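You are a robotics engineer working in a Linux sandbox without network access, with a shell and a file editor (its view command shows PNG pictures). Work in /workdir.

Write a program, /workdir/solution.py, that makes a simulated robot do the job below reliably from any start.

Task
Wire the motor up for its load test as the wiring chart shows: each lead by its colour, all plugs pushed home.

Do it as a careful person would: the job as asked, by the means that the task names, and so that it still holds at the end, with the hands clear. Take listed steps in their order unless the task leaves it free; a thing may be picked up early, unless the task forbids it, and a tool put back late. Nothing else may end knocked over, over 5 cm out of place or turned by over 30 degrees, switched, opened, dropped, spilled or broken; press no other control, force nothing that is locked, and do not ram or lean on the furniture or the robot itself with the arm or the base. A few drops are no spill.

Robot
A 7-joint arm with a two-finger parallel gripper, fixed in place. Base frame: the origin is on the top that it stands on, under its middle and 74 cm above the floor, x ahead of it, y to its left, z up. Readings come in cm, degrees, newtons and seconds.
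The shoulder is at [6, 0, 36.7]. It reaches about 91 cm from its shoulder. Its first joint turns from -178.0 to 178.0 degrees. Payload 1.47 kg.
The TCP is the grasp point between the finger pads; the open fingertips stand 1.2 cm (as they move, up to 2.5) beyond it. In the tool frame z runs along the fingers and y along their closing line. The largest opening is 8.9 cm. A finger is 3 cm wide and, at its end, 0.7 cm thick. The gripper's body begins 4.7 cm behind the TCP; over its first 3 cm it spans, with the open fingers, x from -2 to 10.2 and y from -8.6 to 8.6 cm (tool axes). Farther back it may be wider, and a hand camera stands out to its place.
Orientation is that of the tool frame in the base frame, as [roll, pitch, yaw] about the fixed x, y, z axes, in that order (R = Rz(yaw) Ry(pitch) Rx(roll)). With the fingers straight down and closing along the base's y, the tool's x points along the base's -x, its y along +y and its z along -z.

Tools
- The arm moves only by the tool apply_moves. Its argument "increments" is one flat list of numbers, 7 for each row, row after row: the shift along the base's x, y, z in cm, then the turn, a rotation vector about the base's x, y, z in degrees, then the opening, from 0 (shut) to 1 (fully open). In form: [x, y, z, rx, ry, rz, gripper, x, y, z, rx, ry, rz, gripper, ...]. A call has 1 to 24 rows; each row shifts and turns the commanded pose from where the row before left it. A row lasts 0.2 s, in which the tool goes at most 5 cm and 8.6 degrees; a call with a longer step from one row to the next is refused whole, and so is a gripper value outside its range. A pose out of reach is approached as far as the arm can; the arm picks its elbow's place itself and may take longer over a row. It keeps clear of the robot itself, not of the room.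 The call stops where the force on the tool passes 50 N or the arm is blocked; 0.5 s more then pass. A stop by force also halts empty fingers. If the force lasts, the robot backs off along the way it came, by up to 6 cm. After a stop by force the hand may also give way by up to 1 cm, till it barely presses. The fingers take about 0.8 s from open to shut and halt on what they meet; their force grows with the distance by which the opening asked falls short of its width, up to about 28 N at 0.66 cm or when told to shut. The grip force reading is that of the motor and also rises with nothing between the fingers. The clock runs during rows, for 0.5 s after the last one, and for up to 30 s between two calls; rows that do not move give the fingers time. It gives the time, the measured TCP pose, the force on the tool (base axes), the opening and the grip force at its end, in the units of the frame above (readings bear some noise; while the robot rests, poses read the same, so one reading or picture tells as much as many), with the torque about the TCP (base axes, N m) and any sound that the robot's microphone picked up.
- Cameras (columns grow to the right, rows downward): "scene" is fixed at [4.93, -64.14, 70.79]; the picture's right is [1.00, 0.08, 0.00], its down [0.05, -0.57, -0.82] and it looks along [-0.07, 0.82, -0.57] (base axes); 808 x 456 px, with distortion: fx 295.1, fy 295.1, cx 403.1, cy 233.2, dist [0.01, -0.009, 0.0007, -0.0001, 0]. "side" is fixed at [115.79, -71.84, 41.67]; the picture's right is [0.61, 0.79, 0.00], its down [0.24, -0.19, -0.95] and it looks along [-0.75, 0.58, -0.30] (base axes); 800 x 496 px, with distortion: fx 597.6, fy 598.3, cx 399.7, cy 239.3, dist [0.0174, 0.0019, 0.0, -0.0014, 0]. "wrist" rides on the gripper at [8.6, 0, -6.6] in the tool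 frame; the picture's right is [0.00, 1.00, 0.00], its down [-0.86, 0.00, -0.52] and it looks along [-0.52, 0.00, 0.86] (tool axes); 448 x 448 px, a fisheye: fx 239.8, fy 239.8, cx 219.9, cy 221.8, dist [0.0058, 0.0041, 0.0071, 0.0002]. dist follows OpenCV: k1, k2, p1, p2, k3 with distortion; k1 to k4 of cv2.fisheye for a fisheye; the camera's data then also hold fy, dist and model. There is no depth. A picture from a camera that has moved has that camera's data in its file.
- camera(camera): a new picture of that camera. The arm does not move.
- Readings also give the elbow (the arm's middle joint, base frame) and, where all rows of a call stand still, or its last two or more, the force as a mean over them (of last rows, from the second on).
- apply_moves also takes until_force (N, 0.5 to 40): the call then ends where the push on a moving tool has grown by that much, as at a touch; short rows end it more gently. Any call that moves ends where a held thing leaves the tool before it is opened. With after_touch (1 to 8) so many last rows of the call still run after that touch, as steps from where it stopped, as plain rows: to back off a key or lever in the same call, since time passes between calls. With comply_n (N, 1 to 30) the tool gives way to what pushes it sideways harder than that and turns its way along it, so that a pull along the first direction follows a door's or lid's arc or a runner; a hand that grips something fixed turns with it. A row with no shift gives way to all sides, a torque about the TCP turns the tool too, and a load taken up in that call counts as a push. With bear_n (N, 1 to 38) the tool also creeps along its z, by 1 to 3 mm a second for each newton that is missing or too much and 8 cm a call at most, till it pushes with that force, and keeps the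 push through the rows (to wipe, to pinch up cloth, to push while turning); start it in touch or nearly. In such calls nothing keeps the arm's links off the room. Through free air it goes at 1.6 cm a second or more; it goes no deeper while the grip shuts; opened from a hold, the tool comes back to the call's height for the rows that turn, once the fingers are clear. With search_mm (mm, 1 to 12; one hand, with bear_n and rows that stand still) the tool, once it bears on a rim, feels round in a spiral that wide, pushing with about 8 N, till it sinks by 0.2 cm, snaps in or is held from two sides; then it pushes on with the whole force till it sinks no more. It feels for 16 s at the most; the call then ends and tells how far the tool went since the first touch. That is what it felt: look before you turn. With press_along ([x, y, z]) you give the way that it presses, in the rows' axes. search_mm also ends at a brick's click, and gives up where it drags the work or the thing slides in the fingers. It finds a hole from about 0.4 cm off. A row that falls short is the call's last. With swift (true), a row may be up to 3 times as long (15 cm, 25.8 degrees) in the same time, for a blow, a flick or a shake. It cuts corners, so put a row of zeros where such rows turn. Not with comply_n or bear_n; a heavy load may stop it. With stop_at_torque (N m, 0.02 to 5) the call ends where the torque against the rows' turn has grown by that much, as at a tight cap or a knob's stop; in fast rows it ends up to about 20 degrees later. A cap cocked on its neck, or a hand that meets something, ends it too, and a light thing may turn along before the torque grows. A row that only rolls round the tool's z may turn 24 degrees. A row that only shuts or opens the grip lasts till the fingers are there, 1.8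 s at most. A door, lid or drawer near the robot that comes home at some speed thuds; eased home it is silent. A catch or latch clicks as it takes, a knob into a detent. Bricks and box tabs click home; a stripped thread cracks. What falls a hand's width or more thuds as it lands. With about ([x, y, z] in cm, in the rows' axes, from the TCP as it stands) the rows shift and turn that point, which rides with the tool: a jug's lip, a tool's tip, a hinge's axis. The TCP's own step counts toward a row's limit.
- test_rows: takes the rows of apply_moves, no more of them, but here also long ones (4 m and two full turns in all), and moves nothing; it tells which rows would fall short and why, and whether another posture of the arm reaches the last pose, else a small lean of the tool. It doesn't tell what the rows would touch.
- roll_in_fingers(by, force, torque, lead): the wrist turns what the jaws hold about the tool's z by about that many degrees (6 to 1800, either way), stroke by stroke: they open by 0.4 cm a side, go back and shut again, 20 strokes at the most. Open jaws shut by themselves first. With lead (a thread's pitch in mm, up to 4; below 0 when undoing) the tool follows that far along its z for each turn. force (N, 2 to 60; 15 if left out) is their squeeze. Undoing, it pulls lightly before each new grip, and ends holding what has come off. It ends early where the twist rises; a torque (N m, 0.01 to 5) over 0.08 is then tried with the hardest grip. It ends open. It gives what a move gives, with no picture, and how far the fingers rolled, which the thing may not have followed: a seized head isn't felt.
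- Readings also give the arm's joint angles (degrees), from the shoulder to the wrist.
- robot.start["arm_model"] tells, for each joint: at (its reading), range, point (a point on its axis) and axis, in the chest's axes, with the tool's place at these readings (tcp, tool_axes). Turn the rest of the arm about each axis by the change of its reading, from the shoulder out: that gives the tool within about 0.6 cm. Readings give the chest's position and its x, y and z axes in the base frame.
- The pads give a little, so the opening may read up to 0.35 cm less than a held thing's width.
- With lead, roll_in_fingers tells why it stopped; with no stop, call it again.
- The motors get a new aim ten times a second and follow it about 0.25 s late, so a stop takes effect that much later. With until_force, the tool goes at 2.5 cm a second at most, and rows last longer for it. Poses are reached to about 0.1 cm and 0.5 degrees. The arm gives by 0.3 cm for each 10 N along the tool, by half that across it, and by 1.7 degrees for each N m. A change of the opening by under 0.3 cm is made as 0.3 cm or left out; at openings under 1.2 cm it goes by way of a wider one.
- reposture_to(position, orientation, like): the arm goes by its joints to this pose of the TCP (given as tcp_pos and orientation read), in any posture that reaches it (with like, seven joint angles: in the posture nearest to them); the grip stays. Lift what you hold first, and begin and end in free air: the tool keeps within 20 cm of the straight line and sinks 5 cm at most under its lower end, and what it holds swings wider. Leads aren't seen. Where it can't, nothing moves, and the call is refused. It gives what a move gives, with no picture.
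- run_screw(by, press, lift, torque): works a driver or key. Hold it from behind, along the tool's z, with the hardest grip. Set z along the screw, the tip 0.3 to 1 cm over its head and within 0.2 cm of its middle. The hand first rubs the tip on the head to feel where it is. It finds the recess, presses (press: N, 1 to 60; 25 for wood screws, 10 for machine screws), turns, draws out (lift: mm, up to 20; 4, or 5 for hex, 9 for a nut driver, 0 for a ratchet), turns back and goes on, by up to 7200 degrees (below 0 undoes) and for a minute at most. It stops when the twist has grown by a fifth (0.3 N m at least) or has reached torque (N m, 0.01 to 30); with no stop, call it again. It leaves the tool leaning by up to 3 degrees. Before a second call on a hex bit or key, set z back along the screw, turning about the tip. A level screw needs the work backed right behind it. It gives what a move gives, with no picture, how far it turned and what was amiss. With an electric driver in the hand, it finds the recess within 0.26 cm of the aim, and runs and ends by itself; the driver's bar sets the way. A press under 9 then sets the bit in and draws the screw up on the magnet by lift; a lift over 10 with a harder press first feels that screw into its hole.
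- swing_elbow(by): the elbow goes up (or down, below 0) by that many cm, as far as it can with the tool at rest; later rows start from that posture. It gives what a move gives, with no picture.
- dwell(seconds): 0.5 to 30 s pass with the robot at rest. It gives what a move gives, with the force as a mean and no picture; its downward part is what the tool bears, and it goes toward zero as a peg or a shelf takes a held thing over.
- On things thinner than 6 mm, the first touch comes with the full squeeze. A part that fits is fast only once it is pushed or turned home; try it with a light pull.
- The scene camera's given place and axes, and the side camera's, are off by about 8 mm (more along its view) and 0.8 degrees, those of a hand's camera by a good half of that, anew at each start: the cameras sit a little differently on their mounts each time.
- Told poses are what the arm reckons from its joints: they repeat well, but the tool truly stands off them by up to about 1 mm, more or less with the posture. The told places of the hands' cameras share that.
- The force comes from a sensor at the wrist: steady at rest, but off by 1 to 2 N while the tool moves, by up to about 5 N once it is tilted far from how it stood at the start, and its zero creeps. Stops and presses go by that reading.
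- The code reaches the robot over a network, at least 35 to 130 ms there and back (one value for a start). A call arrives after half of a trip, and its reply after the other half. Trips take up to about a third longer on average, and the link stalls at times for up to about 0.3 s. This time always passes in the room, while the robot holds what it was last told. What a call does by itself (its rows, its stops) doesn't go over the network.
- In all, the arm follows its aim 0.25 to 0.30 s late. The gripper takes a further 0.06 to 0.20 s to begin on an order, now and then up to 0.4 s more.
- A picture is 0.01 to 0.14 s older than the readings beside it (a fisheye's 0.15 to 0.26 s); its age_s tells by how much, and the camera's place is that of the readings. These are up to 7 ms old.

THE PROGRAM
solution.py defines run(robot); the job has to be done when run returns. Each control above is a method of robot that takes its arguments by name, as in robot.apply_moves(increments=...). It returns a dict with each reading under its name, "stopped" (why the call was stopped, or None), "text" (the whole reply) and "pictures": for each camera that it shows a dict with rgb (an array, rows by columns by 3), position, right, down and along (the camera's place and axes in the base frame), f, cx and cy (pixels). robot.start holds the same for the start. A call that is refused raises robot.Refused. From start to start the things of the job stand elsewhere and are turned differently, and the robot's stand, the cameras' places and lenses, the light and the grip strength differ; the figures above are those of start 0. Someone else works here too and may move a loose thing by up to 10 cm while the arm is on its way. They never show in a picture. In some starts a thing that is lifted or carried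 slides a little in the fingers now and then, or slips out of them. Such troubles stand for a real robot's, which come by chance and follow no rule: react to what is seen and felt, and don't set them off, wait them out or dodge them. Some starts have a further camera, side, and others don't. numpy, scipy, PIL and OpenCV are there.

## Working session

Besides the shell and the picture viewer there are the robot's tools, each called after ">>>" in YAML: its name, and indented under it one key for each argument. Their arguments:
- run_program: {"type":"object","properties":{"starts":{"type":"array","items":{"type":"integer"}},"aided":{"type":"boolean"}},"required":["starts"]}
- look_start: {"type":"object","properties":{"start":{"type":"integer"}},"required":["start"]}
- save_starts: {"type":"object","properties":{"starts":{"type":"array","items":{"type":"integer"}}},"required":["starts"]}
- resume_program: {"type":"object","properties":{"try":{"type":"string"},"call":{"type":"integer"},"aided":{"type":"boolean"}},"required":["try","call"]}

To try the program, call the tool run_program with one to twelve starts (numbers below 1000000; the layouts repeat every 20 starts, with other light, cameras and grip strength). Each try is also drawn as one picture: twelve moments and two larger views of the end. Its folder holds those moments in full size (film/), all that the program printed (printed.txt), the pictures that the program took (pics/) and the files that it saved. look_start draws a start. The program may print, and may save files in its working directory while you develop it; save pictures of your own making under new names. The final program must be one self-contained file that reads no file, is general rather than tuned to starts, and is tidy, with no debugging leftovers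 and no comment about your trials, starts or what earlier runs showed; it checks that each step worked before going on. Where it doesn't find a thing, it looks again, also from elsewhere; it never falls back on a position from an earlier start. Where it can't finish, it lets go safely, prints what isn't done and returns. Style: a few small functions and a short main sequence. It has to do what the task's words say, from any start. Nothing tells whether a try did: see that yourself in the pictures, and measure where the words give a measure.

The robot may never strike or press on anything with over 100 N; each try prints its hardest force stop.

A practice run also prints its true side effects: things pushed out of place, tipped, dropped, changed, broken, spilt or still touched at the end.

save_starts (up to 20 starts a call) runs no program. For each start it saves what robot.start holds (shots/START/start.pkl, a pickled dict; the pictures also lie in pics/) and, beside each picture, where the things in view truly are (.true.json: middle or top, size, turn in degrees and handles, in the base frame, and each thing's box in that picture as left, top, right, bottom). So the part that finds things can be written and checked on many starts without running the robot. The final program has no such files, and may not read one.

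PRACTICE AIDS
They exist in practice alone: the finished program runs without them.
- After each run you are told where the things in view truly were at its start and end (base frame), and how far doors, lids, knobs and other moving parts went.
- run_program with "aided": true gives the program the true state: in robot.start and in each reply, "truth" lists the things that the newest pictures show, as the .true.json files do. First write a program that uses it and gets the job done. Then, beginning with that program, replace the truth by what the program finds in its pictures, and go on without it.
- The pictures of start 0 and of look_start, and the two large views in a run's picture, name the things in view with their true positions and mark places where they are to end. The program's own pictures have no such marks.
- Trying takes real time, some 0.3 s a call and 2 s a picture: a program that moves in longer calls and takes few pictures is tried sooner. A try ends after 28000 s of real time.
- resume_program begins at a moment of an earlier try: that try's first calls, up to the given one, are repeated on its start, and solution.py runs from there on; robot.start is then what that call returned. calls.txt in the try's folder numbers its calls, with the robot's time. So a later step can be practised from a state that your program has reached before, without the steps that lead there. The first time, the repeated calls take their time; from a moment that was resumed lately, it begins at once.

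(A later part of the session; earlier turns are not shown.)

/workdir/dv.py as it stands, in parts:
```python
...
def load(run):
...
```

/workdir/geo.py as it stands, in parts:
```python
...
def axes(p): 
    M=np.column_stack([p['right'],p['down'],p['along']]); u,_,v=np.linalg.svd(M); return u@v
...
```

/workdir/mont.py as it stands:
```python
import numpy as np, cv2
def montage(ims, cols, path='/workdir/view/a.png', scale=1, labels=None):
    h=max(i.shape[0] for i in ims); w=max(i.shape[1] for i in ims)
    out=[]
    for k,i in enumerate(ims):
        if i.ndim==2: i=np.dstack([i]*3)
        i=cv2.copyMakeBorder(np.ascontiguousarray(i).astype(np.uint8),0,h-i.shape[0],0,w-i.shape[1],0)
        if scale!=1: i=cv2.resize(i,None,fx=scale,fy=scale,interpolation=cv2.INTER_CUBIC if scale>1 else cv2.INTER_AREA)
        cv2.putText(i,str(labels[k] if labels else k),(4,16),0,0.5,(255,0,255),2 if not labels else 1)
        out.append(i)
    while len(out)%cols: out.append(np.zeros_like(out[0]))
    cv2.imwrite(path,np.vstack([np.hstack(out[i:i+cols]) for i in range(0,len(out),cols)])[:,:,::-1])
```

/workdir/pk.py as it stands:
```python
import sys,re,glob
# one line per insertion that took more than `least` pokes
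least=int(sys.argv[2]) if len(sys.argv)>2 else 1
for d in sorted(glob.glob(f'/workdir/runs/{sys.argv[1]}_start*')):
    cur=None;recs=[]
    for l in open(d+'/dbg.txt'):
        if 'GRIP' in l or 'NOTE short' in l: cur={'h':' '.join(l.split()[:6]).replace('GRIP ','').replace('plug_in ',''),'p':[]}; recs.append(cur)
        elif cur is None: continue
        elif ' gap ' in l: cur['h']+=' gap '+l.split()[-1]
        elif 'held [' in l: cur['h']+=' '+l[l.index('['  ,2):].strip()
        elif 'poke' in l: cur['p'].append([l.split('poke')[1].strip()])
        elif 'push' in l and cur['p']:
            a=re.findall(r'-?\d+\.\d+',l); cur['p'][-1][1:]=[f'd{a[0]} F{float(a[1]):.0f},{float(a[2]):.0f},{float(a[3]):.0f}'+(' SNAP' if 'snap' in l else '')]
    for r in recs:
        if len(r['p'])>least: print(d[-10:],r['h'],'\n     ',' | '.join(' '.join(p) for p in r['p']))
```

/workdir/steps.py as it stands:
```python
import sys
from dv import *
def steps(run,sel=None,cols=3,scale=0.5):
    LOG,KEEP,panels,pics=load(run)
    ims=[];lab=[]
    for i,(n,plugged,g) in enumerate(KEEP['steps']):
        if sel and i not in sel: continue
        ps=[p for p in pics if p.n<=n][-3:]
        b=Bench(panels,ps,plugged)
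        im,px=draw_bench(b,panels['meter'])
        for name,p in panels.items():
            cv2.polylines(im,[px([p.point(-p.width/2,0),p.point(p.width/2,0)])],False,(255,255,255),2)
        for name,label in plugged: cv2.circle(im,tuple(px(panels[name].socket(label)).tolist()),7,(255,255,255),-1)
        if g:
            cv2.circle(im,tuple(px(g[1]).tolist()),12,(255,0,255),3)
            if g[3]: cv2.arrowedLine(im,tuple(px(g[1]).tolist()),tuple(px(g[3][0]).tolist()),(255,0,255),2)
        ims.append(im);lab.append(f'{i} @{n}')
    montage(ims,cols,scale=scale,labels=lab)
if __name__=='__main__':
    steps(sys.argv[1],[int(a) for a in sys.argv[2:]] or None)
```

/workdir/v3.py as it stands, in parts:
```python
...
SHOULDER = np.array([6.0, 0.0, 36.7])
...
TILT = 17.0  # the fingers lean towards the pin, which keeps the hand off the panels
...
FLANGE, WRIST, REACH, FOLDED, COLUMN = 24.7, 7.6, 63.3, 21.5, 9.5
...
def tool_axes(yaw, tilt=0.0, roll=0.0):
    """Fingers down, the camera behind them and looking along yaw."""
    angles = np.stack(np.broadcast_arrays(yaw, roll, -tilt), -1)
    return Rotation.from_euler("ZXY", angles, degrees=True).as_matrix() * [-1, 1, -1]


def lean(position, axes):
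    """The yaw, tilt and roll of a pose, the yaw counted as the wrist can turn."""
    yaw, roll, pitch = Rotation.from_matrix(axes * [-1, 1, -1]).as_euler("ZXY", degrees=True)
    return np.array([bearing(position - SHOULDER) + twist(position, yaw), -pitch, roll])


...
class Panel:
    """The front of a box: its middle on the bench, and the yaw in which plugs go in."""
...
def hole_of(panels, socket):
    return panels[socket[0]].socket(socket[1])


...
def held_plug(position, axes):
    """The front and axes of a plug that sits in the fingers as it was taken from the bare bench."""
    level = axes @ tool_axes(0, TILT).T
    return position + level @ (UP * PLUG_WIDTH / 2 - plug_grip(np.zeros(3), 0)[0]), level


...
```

View /workdir/view/a.png

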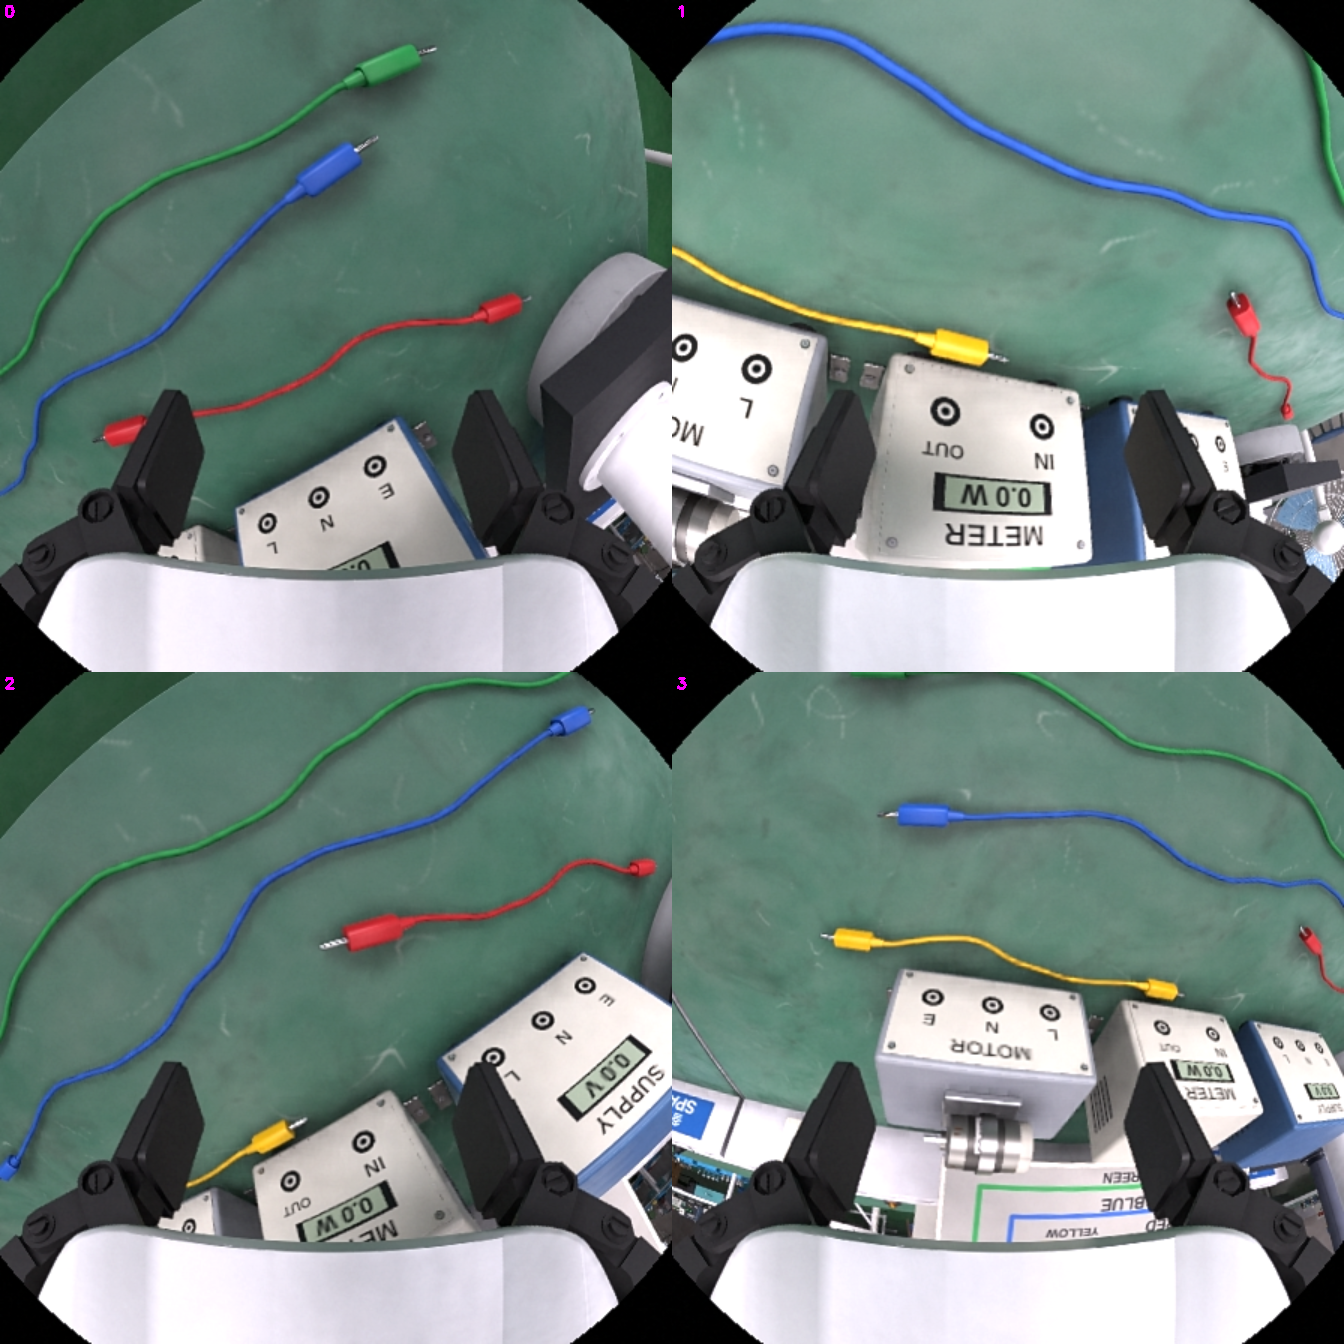

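```bash
cd /workdir && cat > calls.py <<'E'
import sys
from dv import *
LOG,KEEP,panels,pics=load(sys.argv[1])
for n,name,k,r in LOG:
    if int(sys.argv[2])<=n<=int(sys.argv[3]) and 'tcp_pos' in r:
        inc=np.array(k.get('increments',[0]*7)).reshape(-1,7)
        ax=Rotation.from_euler('xyz',r['orientation'],degrees=True).as_matrix()
        print(n,name[:6],len(inc),inc[:,:3].sum(0).round(2),k.get('until_force',''),'->',r['tcp_pos'],lean(np.array(r['tcp_pos']),ax).round().astype(int),'F',r['contact_force'],'g',r['finger_gap'],(r['stopped'] or '')[:150])
E
for a in "018_start8 61 67" "018_start10 67 72" "018_start17 80 85" "018_start11 168 172" "018_start12 397 401" "018_start6 582 586" "018_start10 343 346" "018_start17 117 120"; do echo == $a; python calls.py $a; done
```

```text
== 018_start8 61 67
61 apply_ 3 [ 4.000e-02 -1.000e-02 -1.173e+01] 8 -> [49.73, -9.47, 8.34] [180   0 -42] F [0.1, 0.7, -0.2] g 0.0 
62 apply_ 2 [-0.07 -0.01 -4.46] 5 -> [49.66, -9.51, 3.85] [180   0 -42] F [0.1, 0.8, -0.2] g 0.0 
63 apply_ 8 [ 0.    0.03 -1.47] 3 -> [49.64, -9.49, 2.7] [180   0 -42] F [0.3, 1.1, 0.2] g 0.0 stopped in row 8: the force on the tool changed by as much as was asked; the commanded pose now lies on the row's line, as far along as the tool got
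64 apply_ 1 [0.   0.   0.12] 7 -> [49.63, -9.5, 2.83] [180   0 -42] F [0.2, 0.7, -0.3] g 0.0 
65 apply_ 2 [ 0.04 -7.75  0.  ] 7 -> [49.64, -10.55, 2.91] [180   0 -42] F [0.0, 0.8, -0.7] g 0.0 stopped in row 1: the force on the tool changed by as much as was asked; the commanded pose now lies on the row's line, as far along as the tool got
66 apply_ 5 [ 0.    0.   17.09] 5 -> [49.61, -10.55, 19.95] [180   0 -42] F [0.2, 0.9, -0.4] g 0.0 
67 repost 1 [0 0 0]  -> [49.01, -11.4, 20.02] [ 90 -10   0] F [-0.3, -0.1, 0.2] g 0.0 
== 018_start10 67 72
67 apply_ 3 [ -0.05   0.05 -11.79] 8 -> [37.2, -15.2, 8.29] [180   0 -42] F [-0.1, -0.5, 0.1] g 0.0 
68 apply_ 2 [ 0.06 -0.05 -4.41] 5 -> [37.28, -15.27, 3.94] [180   0 -42] F [0.0, -0.5, 0.1] g 0.0 
69 apply_ 8 [-0.02  0.02 -1.56] 3 -> [37.28, -15.26, 2.36] [180   0 -42] F [-0.1, -0.7, 1.3] g 0.0 
70 apply_ 1 [0.   0.   0.12] 7 -> [37.27, -15.3, 2.45] [180   0 -42] F [-0.1, -0.6, 0.3] g 0.0 
71 apply_ 2 [ 0.  -7.1  0. ] 7 -> [37.23, -17.44, 2.48] [180   0 -43] F [0.0, -0.6, 0.3] g 0.0 stopped in row 1: the force on the tool changed by as much as was asked; the commanded pose now lies on the row's line, as far along as the tool got
72 apply_ 5 [ 0.    0.   17.52] 5 -> [37.24, -17.36, 19.94] [180   0 -42] F [-0.1, -0.6, -0.1] g 0.0 
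== 018_start17 80 85
80 apply_ 3 [  0.08   0.02 -11.71] 8 -> [39.02, -10.19, 8.33] [180   0 -42] F [0.2, -0.2, -0.2] g 0.0 
81 apply_ 2 [-0.    0.03 -4.45] 5 -> [39.08, -10.15, 3.85] [180   0 -42] F [0.5, 0.0, -0.3] g 0.0 
82 apply_ 8 [-0.06 -0.01 -1.47] 3 -> [38.99, -10.13, 2.52] [180   0 -42] F [0.7, -0.1, 0.5] g 0.0 
83 apply_ 1 [0.   0.   0.12] 7 -> [38.96, -10.17, 2.55] [180   0 -42] F [0.8, -0.4, 0.2] g 0.0 
84 apply_ 2 [ 0.07 -7.27  0.  ] 7 -> [39.05, -16.98, 2.69] [180   0 -42] F [0.6, -0.9, 1.1] g 0.0 stopped in row 2: the force on the tool changed by as much as was asked; the commanded pose now lies on the row's line, as far along as the tool got
85 apply_ 5 [ 0.    0.   17.31] 5 -> [39.13, -16.83, 19.83] [180   0 -42] F [0.3, -0.1, -0.1] g 0.0 
== 018_start11 168 172
168 apply_ 2 [ 0.29  0.   -4.52] 5 -> [46.51, -17.34, 4.43] [10  0  0] F [0.0, -0.1, 0.0] g 2.24 
169 apply_ 8 [-0.04 -0.03 -1.53] 3 -> [46.37, -17.34, 2.9] [9 0 0] F [-0.4, 0.0, 1.2] g 2.24 stopped in row 8: the force on the tool changed by as much as was asked; the commanded pose now lies on the row's line, as far along as the tool got
170 apply_ 3 [0. 0. 0.]  -> [46.37, -17.32, 2.92] [9 0 0] F [-0.3, 1.0, 0.9] g 1.36 
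171 apply_ 2 [0. 0. 6.] 7 -> [46.38, -17.32, 8.74] [9 0 0] F [0.0, -0.1, 0.1] g 0.0 stopped in row 2: the held thing left the tool; the commanded pose is now the measured one
172 apply_ 3 [ 0.    0.   11.26] 5 -> [46.37, -17.32, 19.98] [9 0 0] F [0.0, -0.2, -0.1] g 0.0 
== 018_start12 397 401
397 apply_ 3 [0.  0.3 0. ]  -> [26.19, -1.36, 6.57] [90 17  0] F [-0.6, 0.2, 0.0] g 1.32 
398 apply_ 3 [-0.    0.3   0.01]  -> [26.18, -1.15, 6.55] [90 16  0] F [-0.8, -2.6, -1.3] g 1.32 
399 apply_ 3 [-0.01  0.3  -0.03]  -> [26.18, -0.91, 6.44] [90 16  0] F [0.8, -2.3, -5.8] g 1.32 
400 apply_ 3 [ 0.03  0.3  -0.14]  -> [26.18, -0.91, 6.42] [90 16  0] F [0.2, 0.1, -0.5] g 1.32 stopped in row 1: the arm was blocked (arm near the robot's body); the commanded pose is now the measured one
401 apply_ 9 [ 0.   0.  -3.4] 3 -> [26.2, -0.92, 6.38] [90 16  0] F [-0.3, 0.0, 0.6] g 1.32 stopped in row 2: the force on the tool changed by as much as was asked; the commanded pose now lies on the row's line, as far along as the tool got
== 018_start6 582 586
583 apply_ 2 [ 0.06 -0.06 -4.55] 5 -> [75.02, -12.95, 4.43] [ 8 17  0] F [-0.4, -0.1, -0.2] g 2.32 
584 apply_ 8 [-0.05  0.02 -1.5 ] 3 -> [75.04, -12.86, 3.52] [ 8 17  0] F [-0.4, 0.7, 0.0] g 2.32 stopped in row 7: the force on the tool changed by as much as was asked; the commanded pose now lies on the row's line, as far along as the tool got
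585 apply_ 5 [ 0.    0.   16.48] 5 -> [74.93, -12.98, 20.04] [ 9 17  0] F [-0.3, 0.3, -0.4] g 2.32 
586 repost 1 [0 0 0]  -> [69.97, -6.43, 20.11] [ 90 -10   0] F [-0.2, 0.2, -0.3] g 2.32 
== 018_start10 343 346
344 apply_ 2 [ 0.33 -0.56 -4.51] 5 -> [49.83, -19.76, 4.31] [126   0   0] F [0.2, 0.0, 0.3] g 2.32 
345 apply_ 8 [-0.04 -0.02 -1.41] 3 -> [49.92, -19.8, 3.97] [126   0   0] F [0.1, -0.3, 1.9] g 2.32 stopped in row 5: the force on the tool changed by as much as was asked; the commanded pose now lies on the row's line, as far along as the tool got
346 apply_ 5 [ 0.    0.   16.03] 5 -> [49.81, -19.8, 19.97] [126   0   0] F [0.4, -0.1, 0.1] g 2.32 
== 018_start17 117 120
118 apply_ 2 [ 0.03 -0.08 -4.47] 5 -> [21.05, -16.52, 3.96] [171   0   0] F [0.4, 0.3, -0.2] g 1.6 
119 apply_ 8 [-0.    0.06 -1.46] 3 -> [21.05, -16.51, 2.87] [170   0   0] F [0.0, 0.4, 0.9] g 1.6 stopped in row 8: the force on the tool changed by as much as was asked; the commanded pose now lies on the row's line, as far along as the tool got
120 apply_ 5 [ 0.    0.   17.13] 5 -> [21.0, -16.4, 20.0] [171   0   0] F [-0.3, 0.4, -0.7] g 1.6 
```

```bash
cd /workdir && cat > t14.py <<'E'
from dv import *
for d in sorted(glob.glob('runs/016_start*')+glob.glob('runs/018_start*')+glob.glob('runs/011_start18')+glob.glob('runs/010_start19'),key=lambda d:int(d.split('start')[1])):
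    LOG,KEEP=pickle.load(open(d+'/log.pkl','rb'))
    panels={n:Panel(n,*v) for n,v in KEEP['panels'].items()}
    out=[]
    for s in (('supply','E'),('motor','E')):
        hole=hole_of(panels,s); axes=tool_axes(panels[s[0]].yaw,TILT); home=hole-held_plug(np.zeros(3),axes)[0]
        fl=home-FLANGE*axes[:,2]-SHOULDER; al=fl@axes[:,2]
        out+= [np.round(hole[:2],1),'rad',round(np.linalg.norm(fl[:2]),1),'reach',round(REACH-np.hypot(al,np.sqrt(fl@fl-al**2)-WRIST),1)]
    print(d[5:],round(panels['meter'].yaw,1),*out)
E
python t14.py; python jt.py 018_start12 385 402 | cut -c1-170 | tail -8; grep -n "arm near\|blocked" runs/01[68]_start*/dbg.txt | cut -c1-150
```

```text
016_start0 90.0 [26.2 -7. ] rad 26.3 reach 43.8 [73.8 -7. ] rad 69.9 reach 0.7
016_start1 89.9 [26.3 -7. ] rad 26.3 reach 43.7 [73.9 -7.1] rad 69.9 reach 0.7
016_start2 44.9 [27.6 -9.2] rad 21.8 reach 47.7 [ 61.3 -42.9] rad 69.4 reach 1.2
016_start3 45.2 [27.5 -9.3] rad 21.9 reach 47.7 [ 61.3 -42.9] rad 69.5 reach 1.1
016_start4 90.0 [ 26.2 -12. ] rad 29.7 reach 40.4 [ 73.8 -12. ] rad 71.2 reach -0.6
016_start5 89.8 [ 26. -12.] rad 29.6 reach 40.6 [ 73.6 -12.1] rad 71.1 reach -0.5
018_start6 90.0 [26.1 -2. ] rad 23.3 reach 46.6 [73.8 -1.9] rad 68.8 reach 1.8
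018_start7 89.9 [26.   3.2] rad 21.1 reach 48.6 [73.6  3.1] rad 67.9 reach 2.6
018_start8 90.1 [26.2 -6.9] rad 26.3 reach 43.8 [73.8 -6.9] rad 69.9 reach 0.7
018_start9 90.0 [26.2 -2.1] rad 23.4 reach 46.5 [73.8 -2.1] rad 68.8 reach 1.8
018_start10 90.1 [ 26.2 -12.1] rad 29.8 reach 40.4 [ 73.8 -12.1] rad 71.2 reach -0.6
018_start11 90.1 [26.1 -7.1] rad 26.2 reach 43.8 [73.7 -7. ] rad 69.8 reach 0.8
018_start12 90.0 [26.1  3. ] rad 21.2 reach 48.5 [73.7  2.9] rad 68.0 reach 2.6
018_start13 89.9 [26.1 -7.1] rad 26.2 reach 43.8 [73.7 -7.1] rad 69.7 reach 0.8
018_start14 89.9 [ 26.3 -12. ] rad 29.8 reach 40.4 [ 73.9 -12. ] rad 71.3 reach -0.7
018_start15 90.0 [26.2 -7. ] rad 26.3 reach 43.8 [73.8 -7.1] rad 69.8 reach 0.8
018_start16 90.0 [ 26.2 -12.1] rad 29.8 reach 40.4 [ 73.8 -12.1] rad 71.2 reach -0.6
018_start17 90.1 [26.2 -7.1] rad 26.3 reach 43.7 [73.8 -7.1] rad 69.9 reach 0.7
011_start18 90.0 [26.2 -7.1] rad 26.3 reach 43.8 [73.7 -7.1] rad 69.8 reach 0.8
010_start19 90.0 [26.  -1.9] rad 23.2 reach 46.7 [73.6 -1.9] rad 68.6 reach 2.0
395 1 [26.1, -1.6, 6.6] [-180, 17, -90] J [-53, 4, 46, 172, 62, 15, 21] E [13, -2, 66] F [-0.5, 0.5, -0.3] 1.32  
396 3 [26.2, -1.6, 6.6] [-180, 17, -90] J [-53, 4, 46, 172, 62, 15, 21] E [13, -2, 66] F [-0.5, 0.3, -0.2] 1.32  
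397 3 [26.2, -1.4, 6.6] [-180, 17, -90] J [-52, 4, 46, 172, 63, 15, 21] E [13, -2, 66] F [-0.6, 0.2, 0.0] 1.32  
398 3 [26.2, -1.2, 6.6] [-180, 16, -90] J [-52, 4, 47, 172, 64, 14, 21] E [13, -2, 66] F [-0.8, -2.6, -1.3] 1.32  
399 3 [26.2, -0.9, 6.4] [180, 16, -90] J [-52, 5, 47, 172, 66, 14, 21] E [13, -2, 66] F [0.8, -2.3, -5.8] 1.32  
400 3 [26.2, -0.9, 6.4] [180, 16, -90] J [-52, 5, 47, 172, 66, 14, 21] E [13, -2, 66] F [0.2, 0.1, -0.5] 1.32 stopped in row 1: the arm was blocked (arm near the robot's 
401 9 [26.2, -0.9, 6.4] [180, 16, -90] J [-52, 5, 47, 172, 66, 14, 21] E [13, -2, 65] F [-0.3, 0.0, 0.6] 1.32 stopped in row 2: the force on the tool changed by as much a
402 3 [26.2, -0.9, 6.4] [180, 16, -90] J [-52, 6, 47, 172, 66, 14, 21] E [13, -3, 66] F [-0.5, 0.4, 0.1] 2.31  
runs/018_start12/dbg.txt:164:[400] TROUBLE the arm was stopped: stopped in row 1: the arm was blocked (arm near the robot's body); the commanded pose 
```

```bash
cd /workdir && python pk.py 018 1; python pk.py 016 1 | cut -c1-330; grep -A28 "GRIP blue plug_in" runs/018_start6/dbg.txt | sed -n 19,60p | cut -c1-140
```

```text
18_start12 [160] red ('meter', 'IN') gap 1.32 [0.13, 0.08, 0.75] rise 0.05 misfit 0.02 
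      0 0 d0.87 F-29,2,-1 | 0 0.22 d1.38 F-13,0,-0 SNAP
018_start6 [366] blue ('motor', 'N') gap 1.32 [0.09, 0.0, -1.53] rise -0.04 misfit 0.03 
      0 0 d0.48 F-9,1,1 | 0 0.22 d0.48 F-11,1,-1 | 0 -0.22 d-0.03 F-9,2,1 | 0.2 0.11 d-0.05 F-10,2,1 | -0.2 0.11 d-0.02 F-10,1,1 | 0 0.44 d-0.03 F-11,2,2 | 0.2 -0.11 d-0.03 F-11,1,1 | -0.2 -0.11 d-0.01 F-11,1,0 | 0 -0.44 d0.12 F-9,0,-0
016_start2 [473] yellow ('motor', 'L') gap 1.32 [0.0, 0.16, 0.01, -0.0, -3.14] rise -0.07 misfit 0.04 
      0 0 d0.49 F-8,0,1 | 0 0.22 d1.63 F-23,1,-0 SNAP
016_start2 [670] blue ('motor', 'N') gap 1.32 [0.0, 0.14, -0.2, -0.0, -6.35] rise -0.38 misfit 0.05 
      0 0 d0.11 F-8,1,0 | 0 0.22 d0.12 F-8,1,1 | 0 -0.22 d1.75 F-18,-1,-1 SNAP
016_start2 [729] green ('supply', 'E') gap 1.32 [0.0, 0.15, -0.31, -0.0, -2.74] rise -0.39 misfit 0.02 
      0 0 d-0.04 F-12,0,4 | 0 0.22 d-0.07 F-11,-0,1 | 0 -0.22 d-0.08 F-10,-1,0 | 0.2 0.11 d-0.06 F-11,1,2 | -0.2 0.11 d-0.05 F-11,1,3 | 0 0.44 d0.08 F-8,0,0 | 0.2 -0.11 d-0.07 F-10,0,0 | -0.2 -0.11 d1.55 F-15,-0,-1 SNAP
016_start2 [941] yellow ('meter', 'OUT') gap 1.32 [0.0, 0.13, -0.21, -0.0, 2.3] rise -0.14 misfit 0.01 
      0 0 d0.25 F-10,1,1 | 0 0.22 d0.27 F-9,1,1 | 0 -0.22 d0.27 F-10,1,1 | 0.2 0.11 d0.26 F-8,1,0 | -0.2 0.11 d1.9 F-14,-1,-2 SNAP
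016_start3 [229] red ('meter', 'IN') gap 1.32 [0.0, 0.09, -0.19, -0.0, -2.29] rise -0.25 misfit 0.02 
      0 0 d0.22 F-11,1,0 | 0 0.22 d1.94 F-21,-0,-1 SNAP
016_start3 [379] yellow ('meter', 'OUT') gap 1.76 [-0.0, 0.08, 0.11, -0.0, 1.55] rise 0.15 misfit 0.08 
      0 0 d0.45 F-9,0,0 | 0 0.22 d2.08 F-15,-1,-2 SNAP
016_start5 [262] yellow ('motor', 'L') gap 1.37 [0.0, 0.12, 0.01, -0.0, -1.16] rise -0.02 misfit 0.01 
      0 0 d1.14 F-28,-0,-1 | 0 0.22 d0.57 F-10,0,-0 | 0 -0.22 d-0.03 F-10,-1,-1 | 0.2 0.11 d-0.02 F-11,-0,-1 | -0.2 0.11 d1.58 F-13,1,-0 SNAP
016_start5 [425] blue ('motor', 'N') gap 1.31 [0.0, 0.16, -0.0, -0.0, 4.96] rise 0.14 misfit 0.01 
      0 0 d-0.03 F-9,-0,0 | 0 0.22 d0.42 F-9,1,1 | 0 -0.22 d-0.06 F-11,-1,-1 | 0.2 0.11 d-0.05 F-11,-1,-1 | -0.2 0.11 d1.57 F-14,-1,-0 SNAP
[343]   seen ('supply', 'L') [-0.02, -0.02, 0.0, -0.31, -0.01] 0.01 0.9399999976158142
[343]   seen ('supply', 'N') [-0.1, 0.0, -0.0, -0.36, -0.02] 0.02 0.9200000166893005
[343]   seen ('meter', 'IN') [-0.05, 0.0, 0.0, 0.29, -0.0] 0.01 0.9599999785423279
[343] GRIP blue move ('motor', 'N') cost 3.92 [75.74, -17.47, 2.96] [165.53, -20.0, 0.0] n 4
[348] aim blue [-0.19, -0.08, -0.0, -0.33, 0.0] misfit 0.01
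[350] down [0.02, -0.06, 0.01] [0.3, 0.1, 0.3] [-7.6, 63.7, -7.8, 77.2, 14.8, 20.0, -8.2]
[351] gap 1.32
[366]   seen ('meter', 'OUT') [-0.06, -0.04, 0.0, 1.07, -0.03] 0.02 0.9399999976158142
[366]   seen ('supply', 'L') [-0.06, -0.04, 0.0, -0.16, -0.01] 0.01 0.949999988079071
[366]   seen ('supply', 'N') [-0.12, -0.02, -0.0, 0.36, -0.02] 0.02 0.9200000166893005
[366]   seen ('meter', 'IN') [-0.02, 0.0, 0.0, 0.19, -0.01] 0.01 0.9599999785423279
[366] GRIP blue plug_in ('motor', 'N') cost 0.2 [66.84, -10.1, 2.93] [29.99, 17.0, 0.0] n 4
[371] aim blue [0.15, -0.03, -0.0, 1.39, -0.0] misfit 0.01
[373] down [-0.04, -0.05, 0.05] [-0.2, -0.2, 0.0] [-21.5, 50.6, 11.3, 101.0, 11.4, 17.2, 122.6]
[374] gap 1.32
[380] held [0.09, 0.0, -1.53] rise -0.04 misfit 0.03
[380] poke 0 0
[383]   push -0.21 [-0.09, 0.11, 0.16] [0.02, -0.0, -0.02] 
[384]   push 0.07 [-0.28, 0.26, 0.41] [0.02, 0.0, -0.01] 
[385]   push 0.36 [-1.94, 1.35, 1.76] [-0.04, -0.03, -0.03] 
[386]   push 0.39 [-4.82, -0.1, -0.06] [0.01, -0.03, -0.02] 
[387]   push 0.41 [-6.94, -0.01, -0.21] [0.05, -0.03, -0.02] 
[388]   push 0.48 [-9.07, 1.47, 1.06] [0.09, -0.04, -0.03] 
[389] poke 0 0.22
[392]   push -0.23 [-0.19, -0.1, 0.32] [0.01, 0.02, 0.01] 
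[393]   push 0.0 [-0.11, 0.17, 0.25] [-0.01, 0.02, 0.0] 
[394]   push 0.16 [-2.17, 0.03, -1.09] [-0.07, 0.03, 0.02] 
[395]   push 0.35 [-3.71, 0.16, -1.53] [0.04, -0.0, 0.0] 
[396]   push 0.38 [-5.89, 1.6, 0.2] [0.03, 0.02, 0.01] 
[397]   push 0.44 [-8.39, -0.05, -0.84] [0.04, 0.01, 0.01] 
[398]   push 0.48 [-10.59, 0.58, -0.65] [0.06, 0.04, 0.01] 
[399] poke 0 -0.22
[402]   push -0.26 [-0.41, -0.03, 0.13] [0.06, -0.04, -0.01] 
[403]   push -0.05 [-0.57, 0.06, 0.11] [0.1, -0.05, -0.02] 
[404]   push -0.03 [-4.12, 0.32, -0.04] [0.06, -0.03, -0.01] 
[405]   push -0.02 [-6.42, -0.05, -0.63] [0.04, -0.05, -0.02] 
[406]   push -0.03 [-9.26, 1.95, 1.41] [0.01, 0.0, -0.0] 
[407] poke 0.2 0.11
[410]   push -0.17 [-0.04, 0.03, -0.06] [0.0, 0.01, 0.01] 
[411]   push -0.01 [-1.51, 0.13, -0.4] [-0.0, 0.06, 0.01] 
--
[494] GRIP blue plug_in ('motor', 'N') cost 5.2 [67.02, -10.37, 2.93] [40.0, 17.0, 0.0] n 4
```

```bash
cd /workdir && grep "GRIP" runs/018_start14/dbg.txt | cut -c1-130; python steps.py 018_start14 3 4 5 6 7 8
```

```text
[64] GRIP red drag ('supply', 'L') cost -20.85 [19.65, -18.56, 2.5] [154.43, -0.0, 0.0] n 0
[86] GRIP green drag ('motor', 'E') cost -20.78 [67.05, -33.58, 2.5] [-20.0, -0.0, 0.0] n 0
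[108] GRIP red plug_in ('supply', 'L') cost 0.19 [25.59, -21.81, 2.93] [161.33, 17.0, 0.0] n 0
[148] GRIP red move ('meter', 'IN') cost 3.65 [46.2, -25.93, 2.9] [115.27, -0.0, 0.0] n 1
[171] GRIP red move ('meter', 'IN') cost 4.53 [49.46, -23.65, 2.9] [147.25, -0.0, 0.0] n 1
[194] GRIP red drag ('meter', 'IN') cost 8.35 [46.66, -21.06, 2.5] [143.45, -0.0, 0.0] n 1
[216] GRIP red move ('meter', 'IN') cost 5.5 [47.21, -20.95, 2.9] [155.83, -0.0, 0.0] n 1
[239] GRIP red drag ('meter', 'IN') cost 9.64 [43.1, -20.58, 2.5] [153.93, -0.0, 0.0] n 1
[261] GRIP red plug_in ('meter', 'IN') cost 0.2 [42.32, -22.59, 2.93] [8.37, 17.0, 0.0] n 1
[304] GRIP blue plug_in ('supply', 'N') cost 0.48 [19.89, -29.65, 2.93] [185.37, 17.0, 0.0] n 2
[342] GRIP blue plug_in ('motor', 'N') cost 0.2 [74.96, -25.38, 2.93] [3.53, 17.0, 0.0] n 3
[385] GRIP green plug_in ('supply', 'E') cost 0.33 [14.21, -33.04, 2.93] [182.72, 17.0, 0.0] n 4
[425] GRIP green plug_in ('motor', 'E') cost 0.2 [68.9, -33.23, 2.93] [-8.65, 17.0, 0.0] n 5
```

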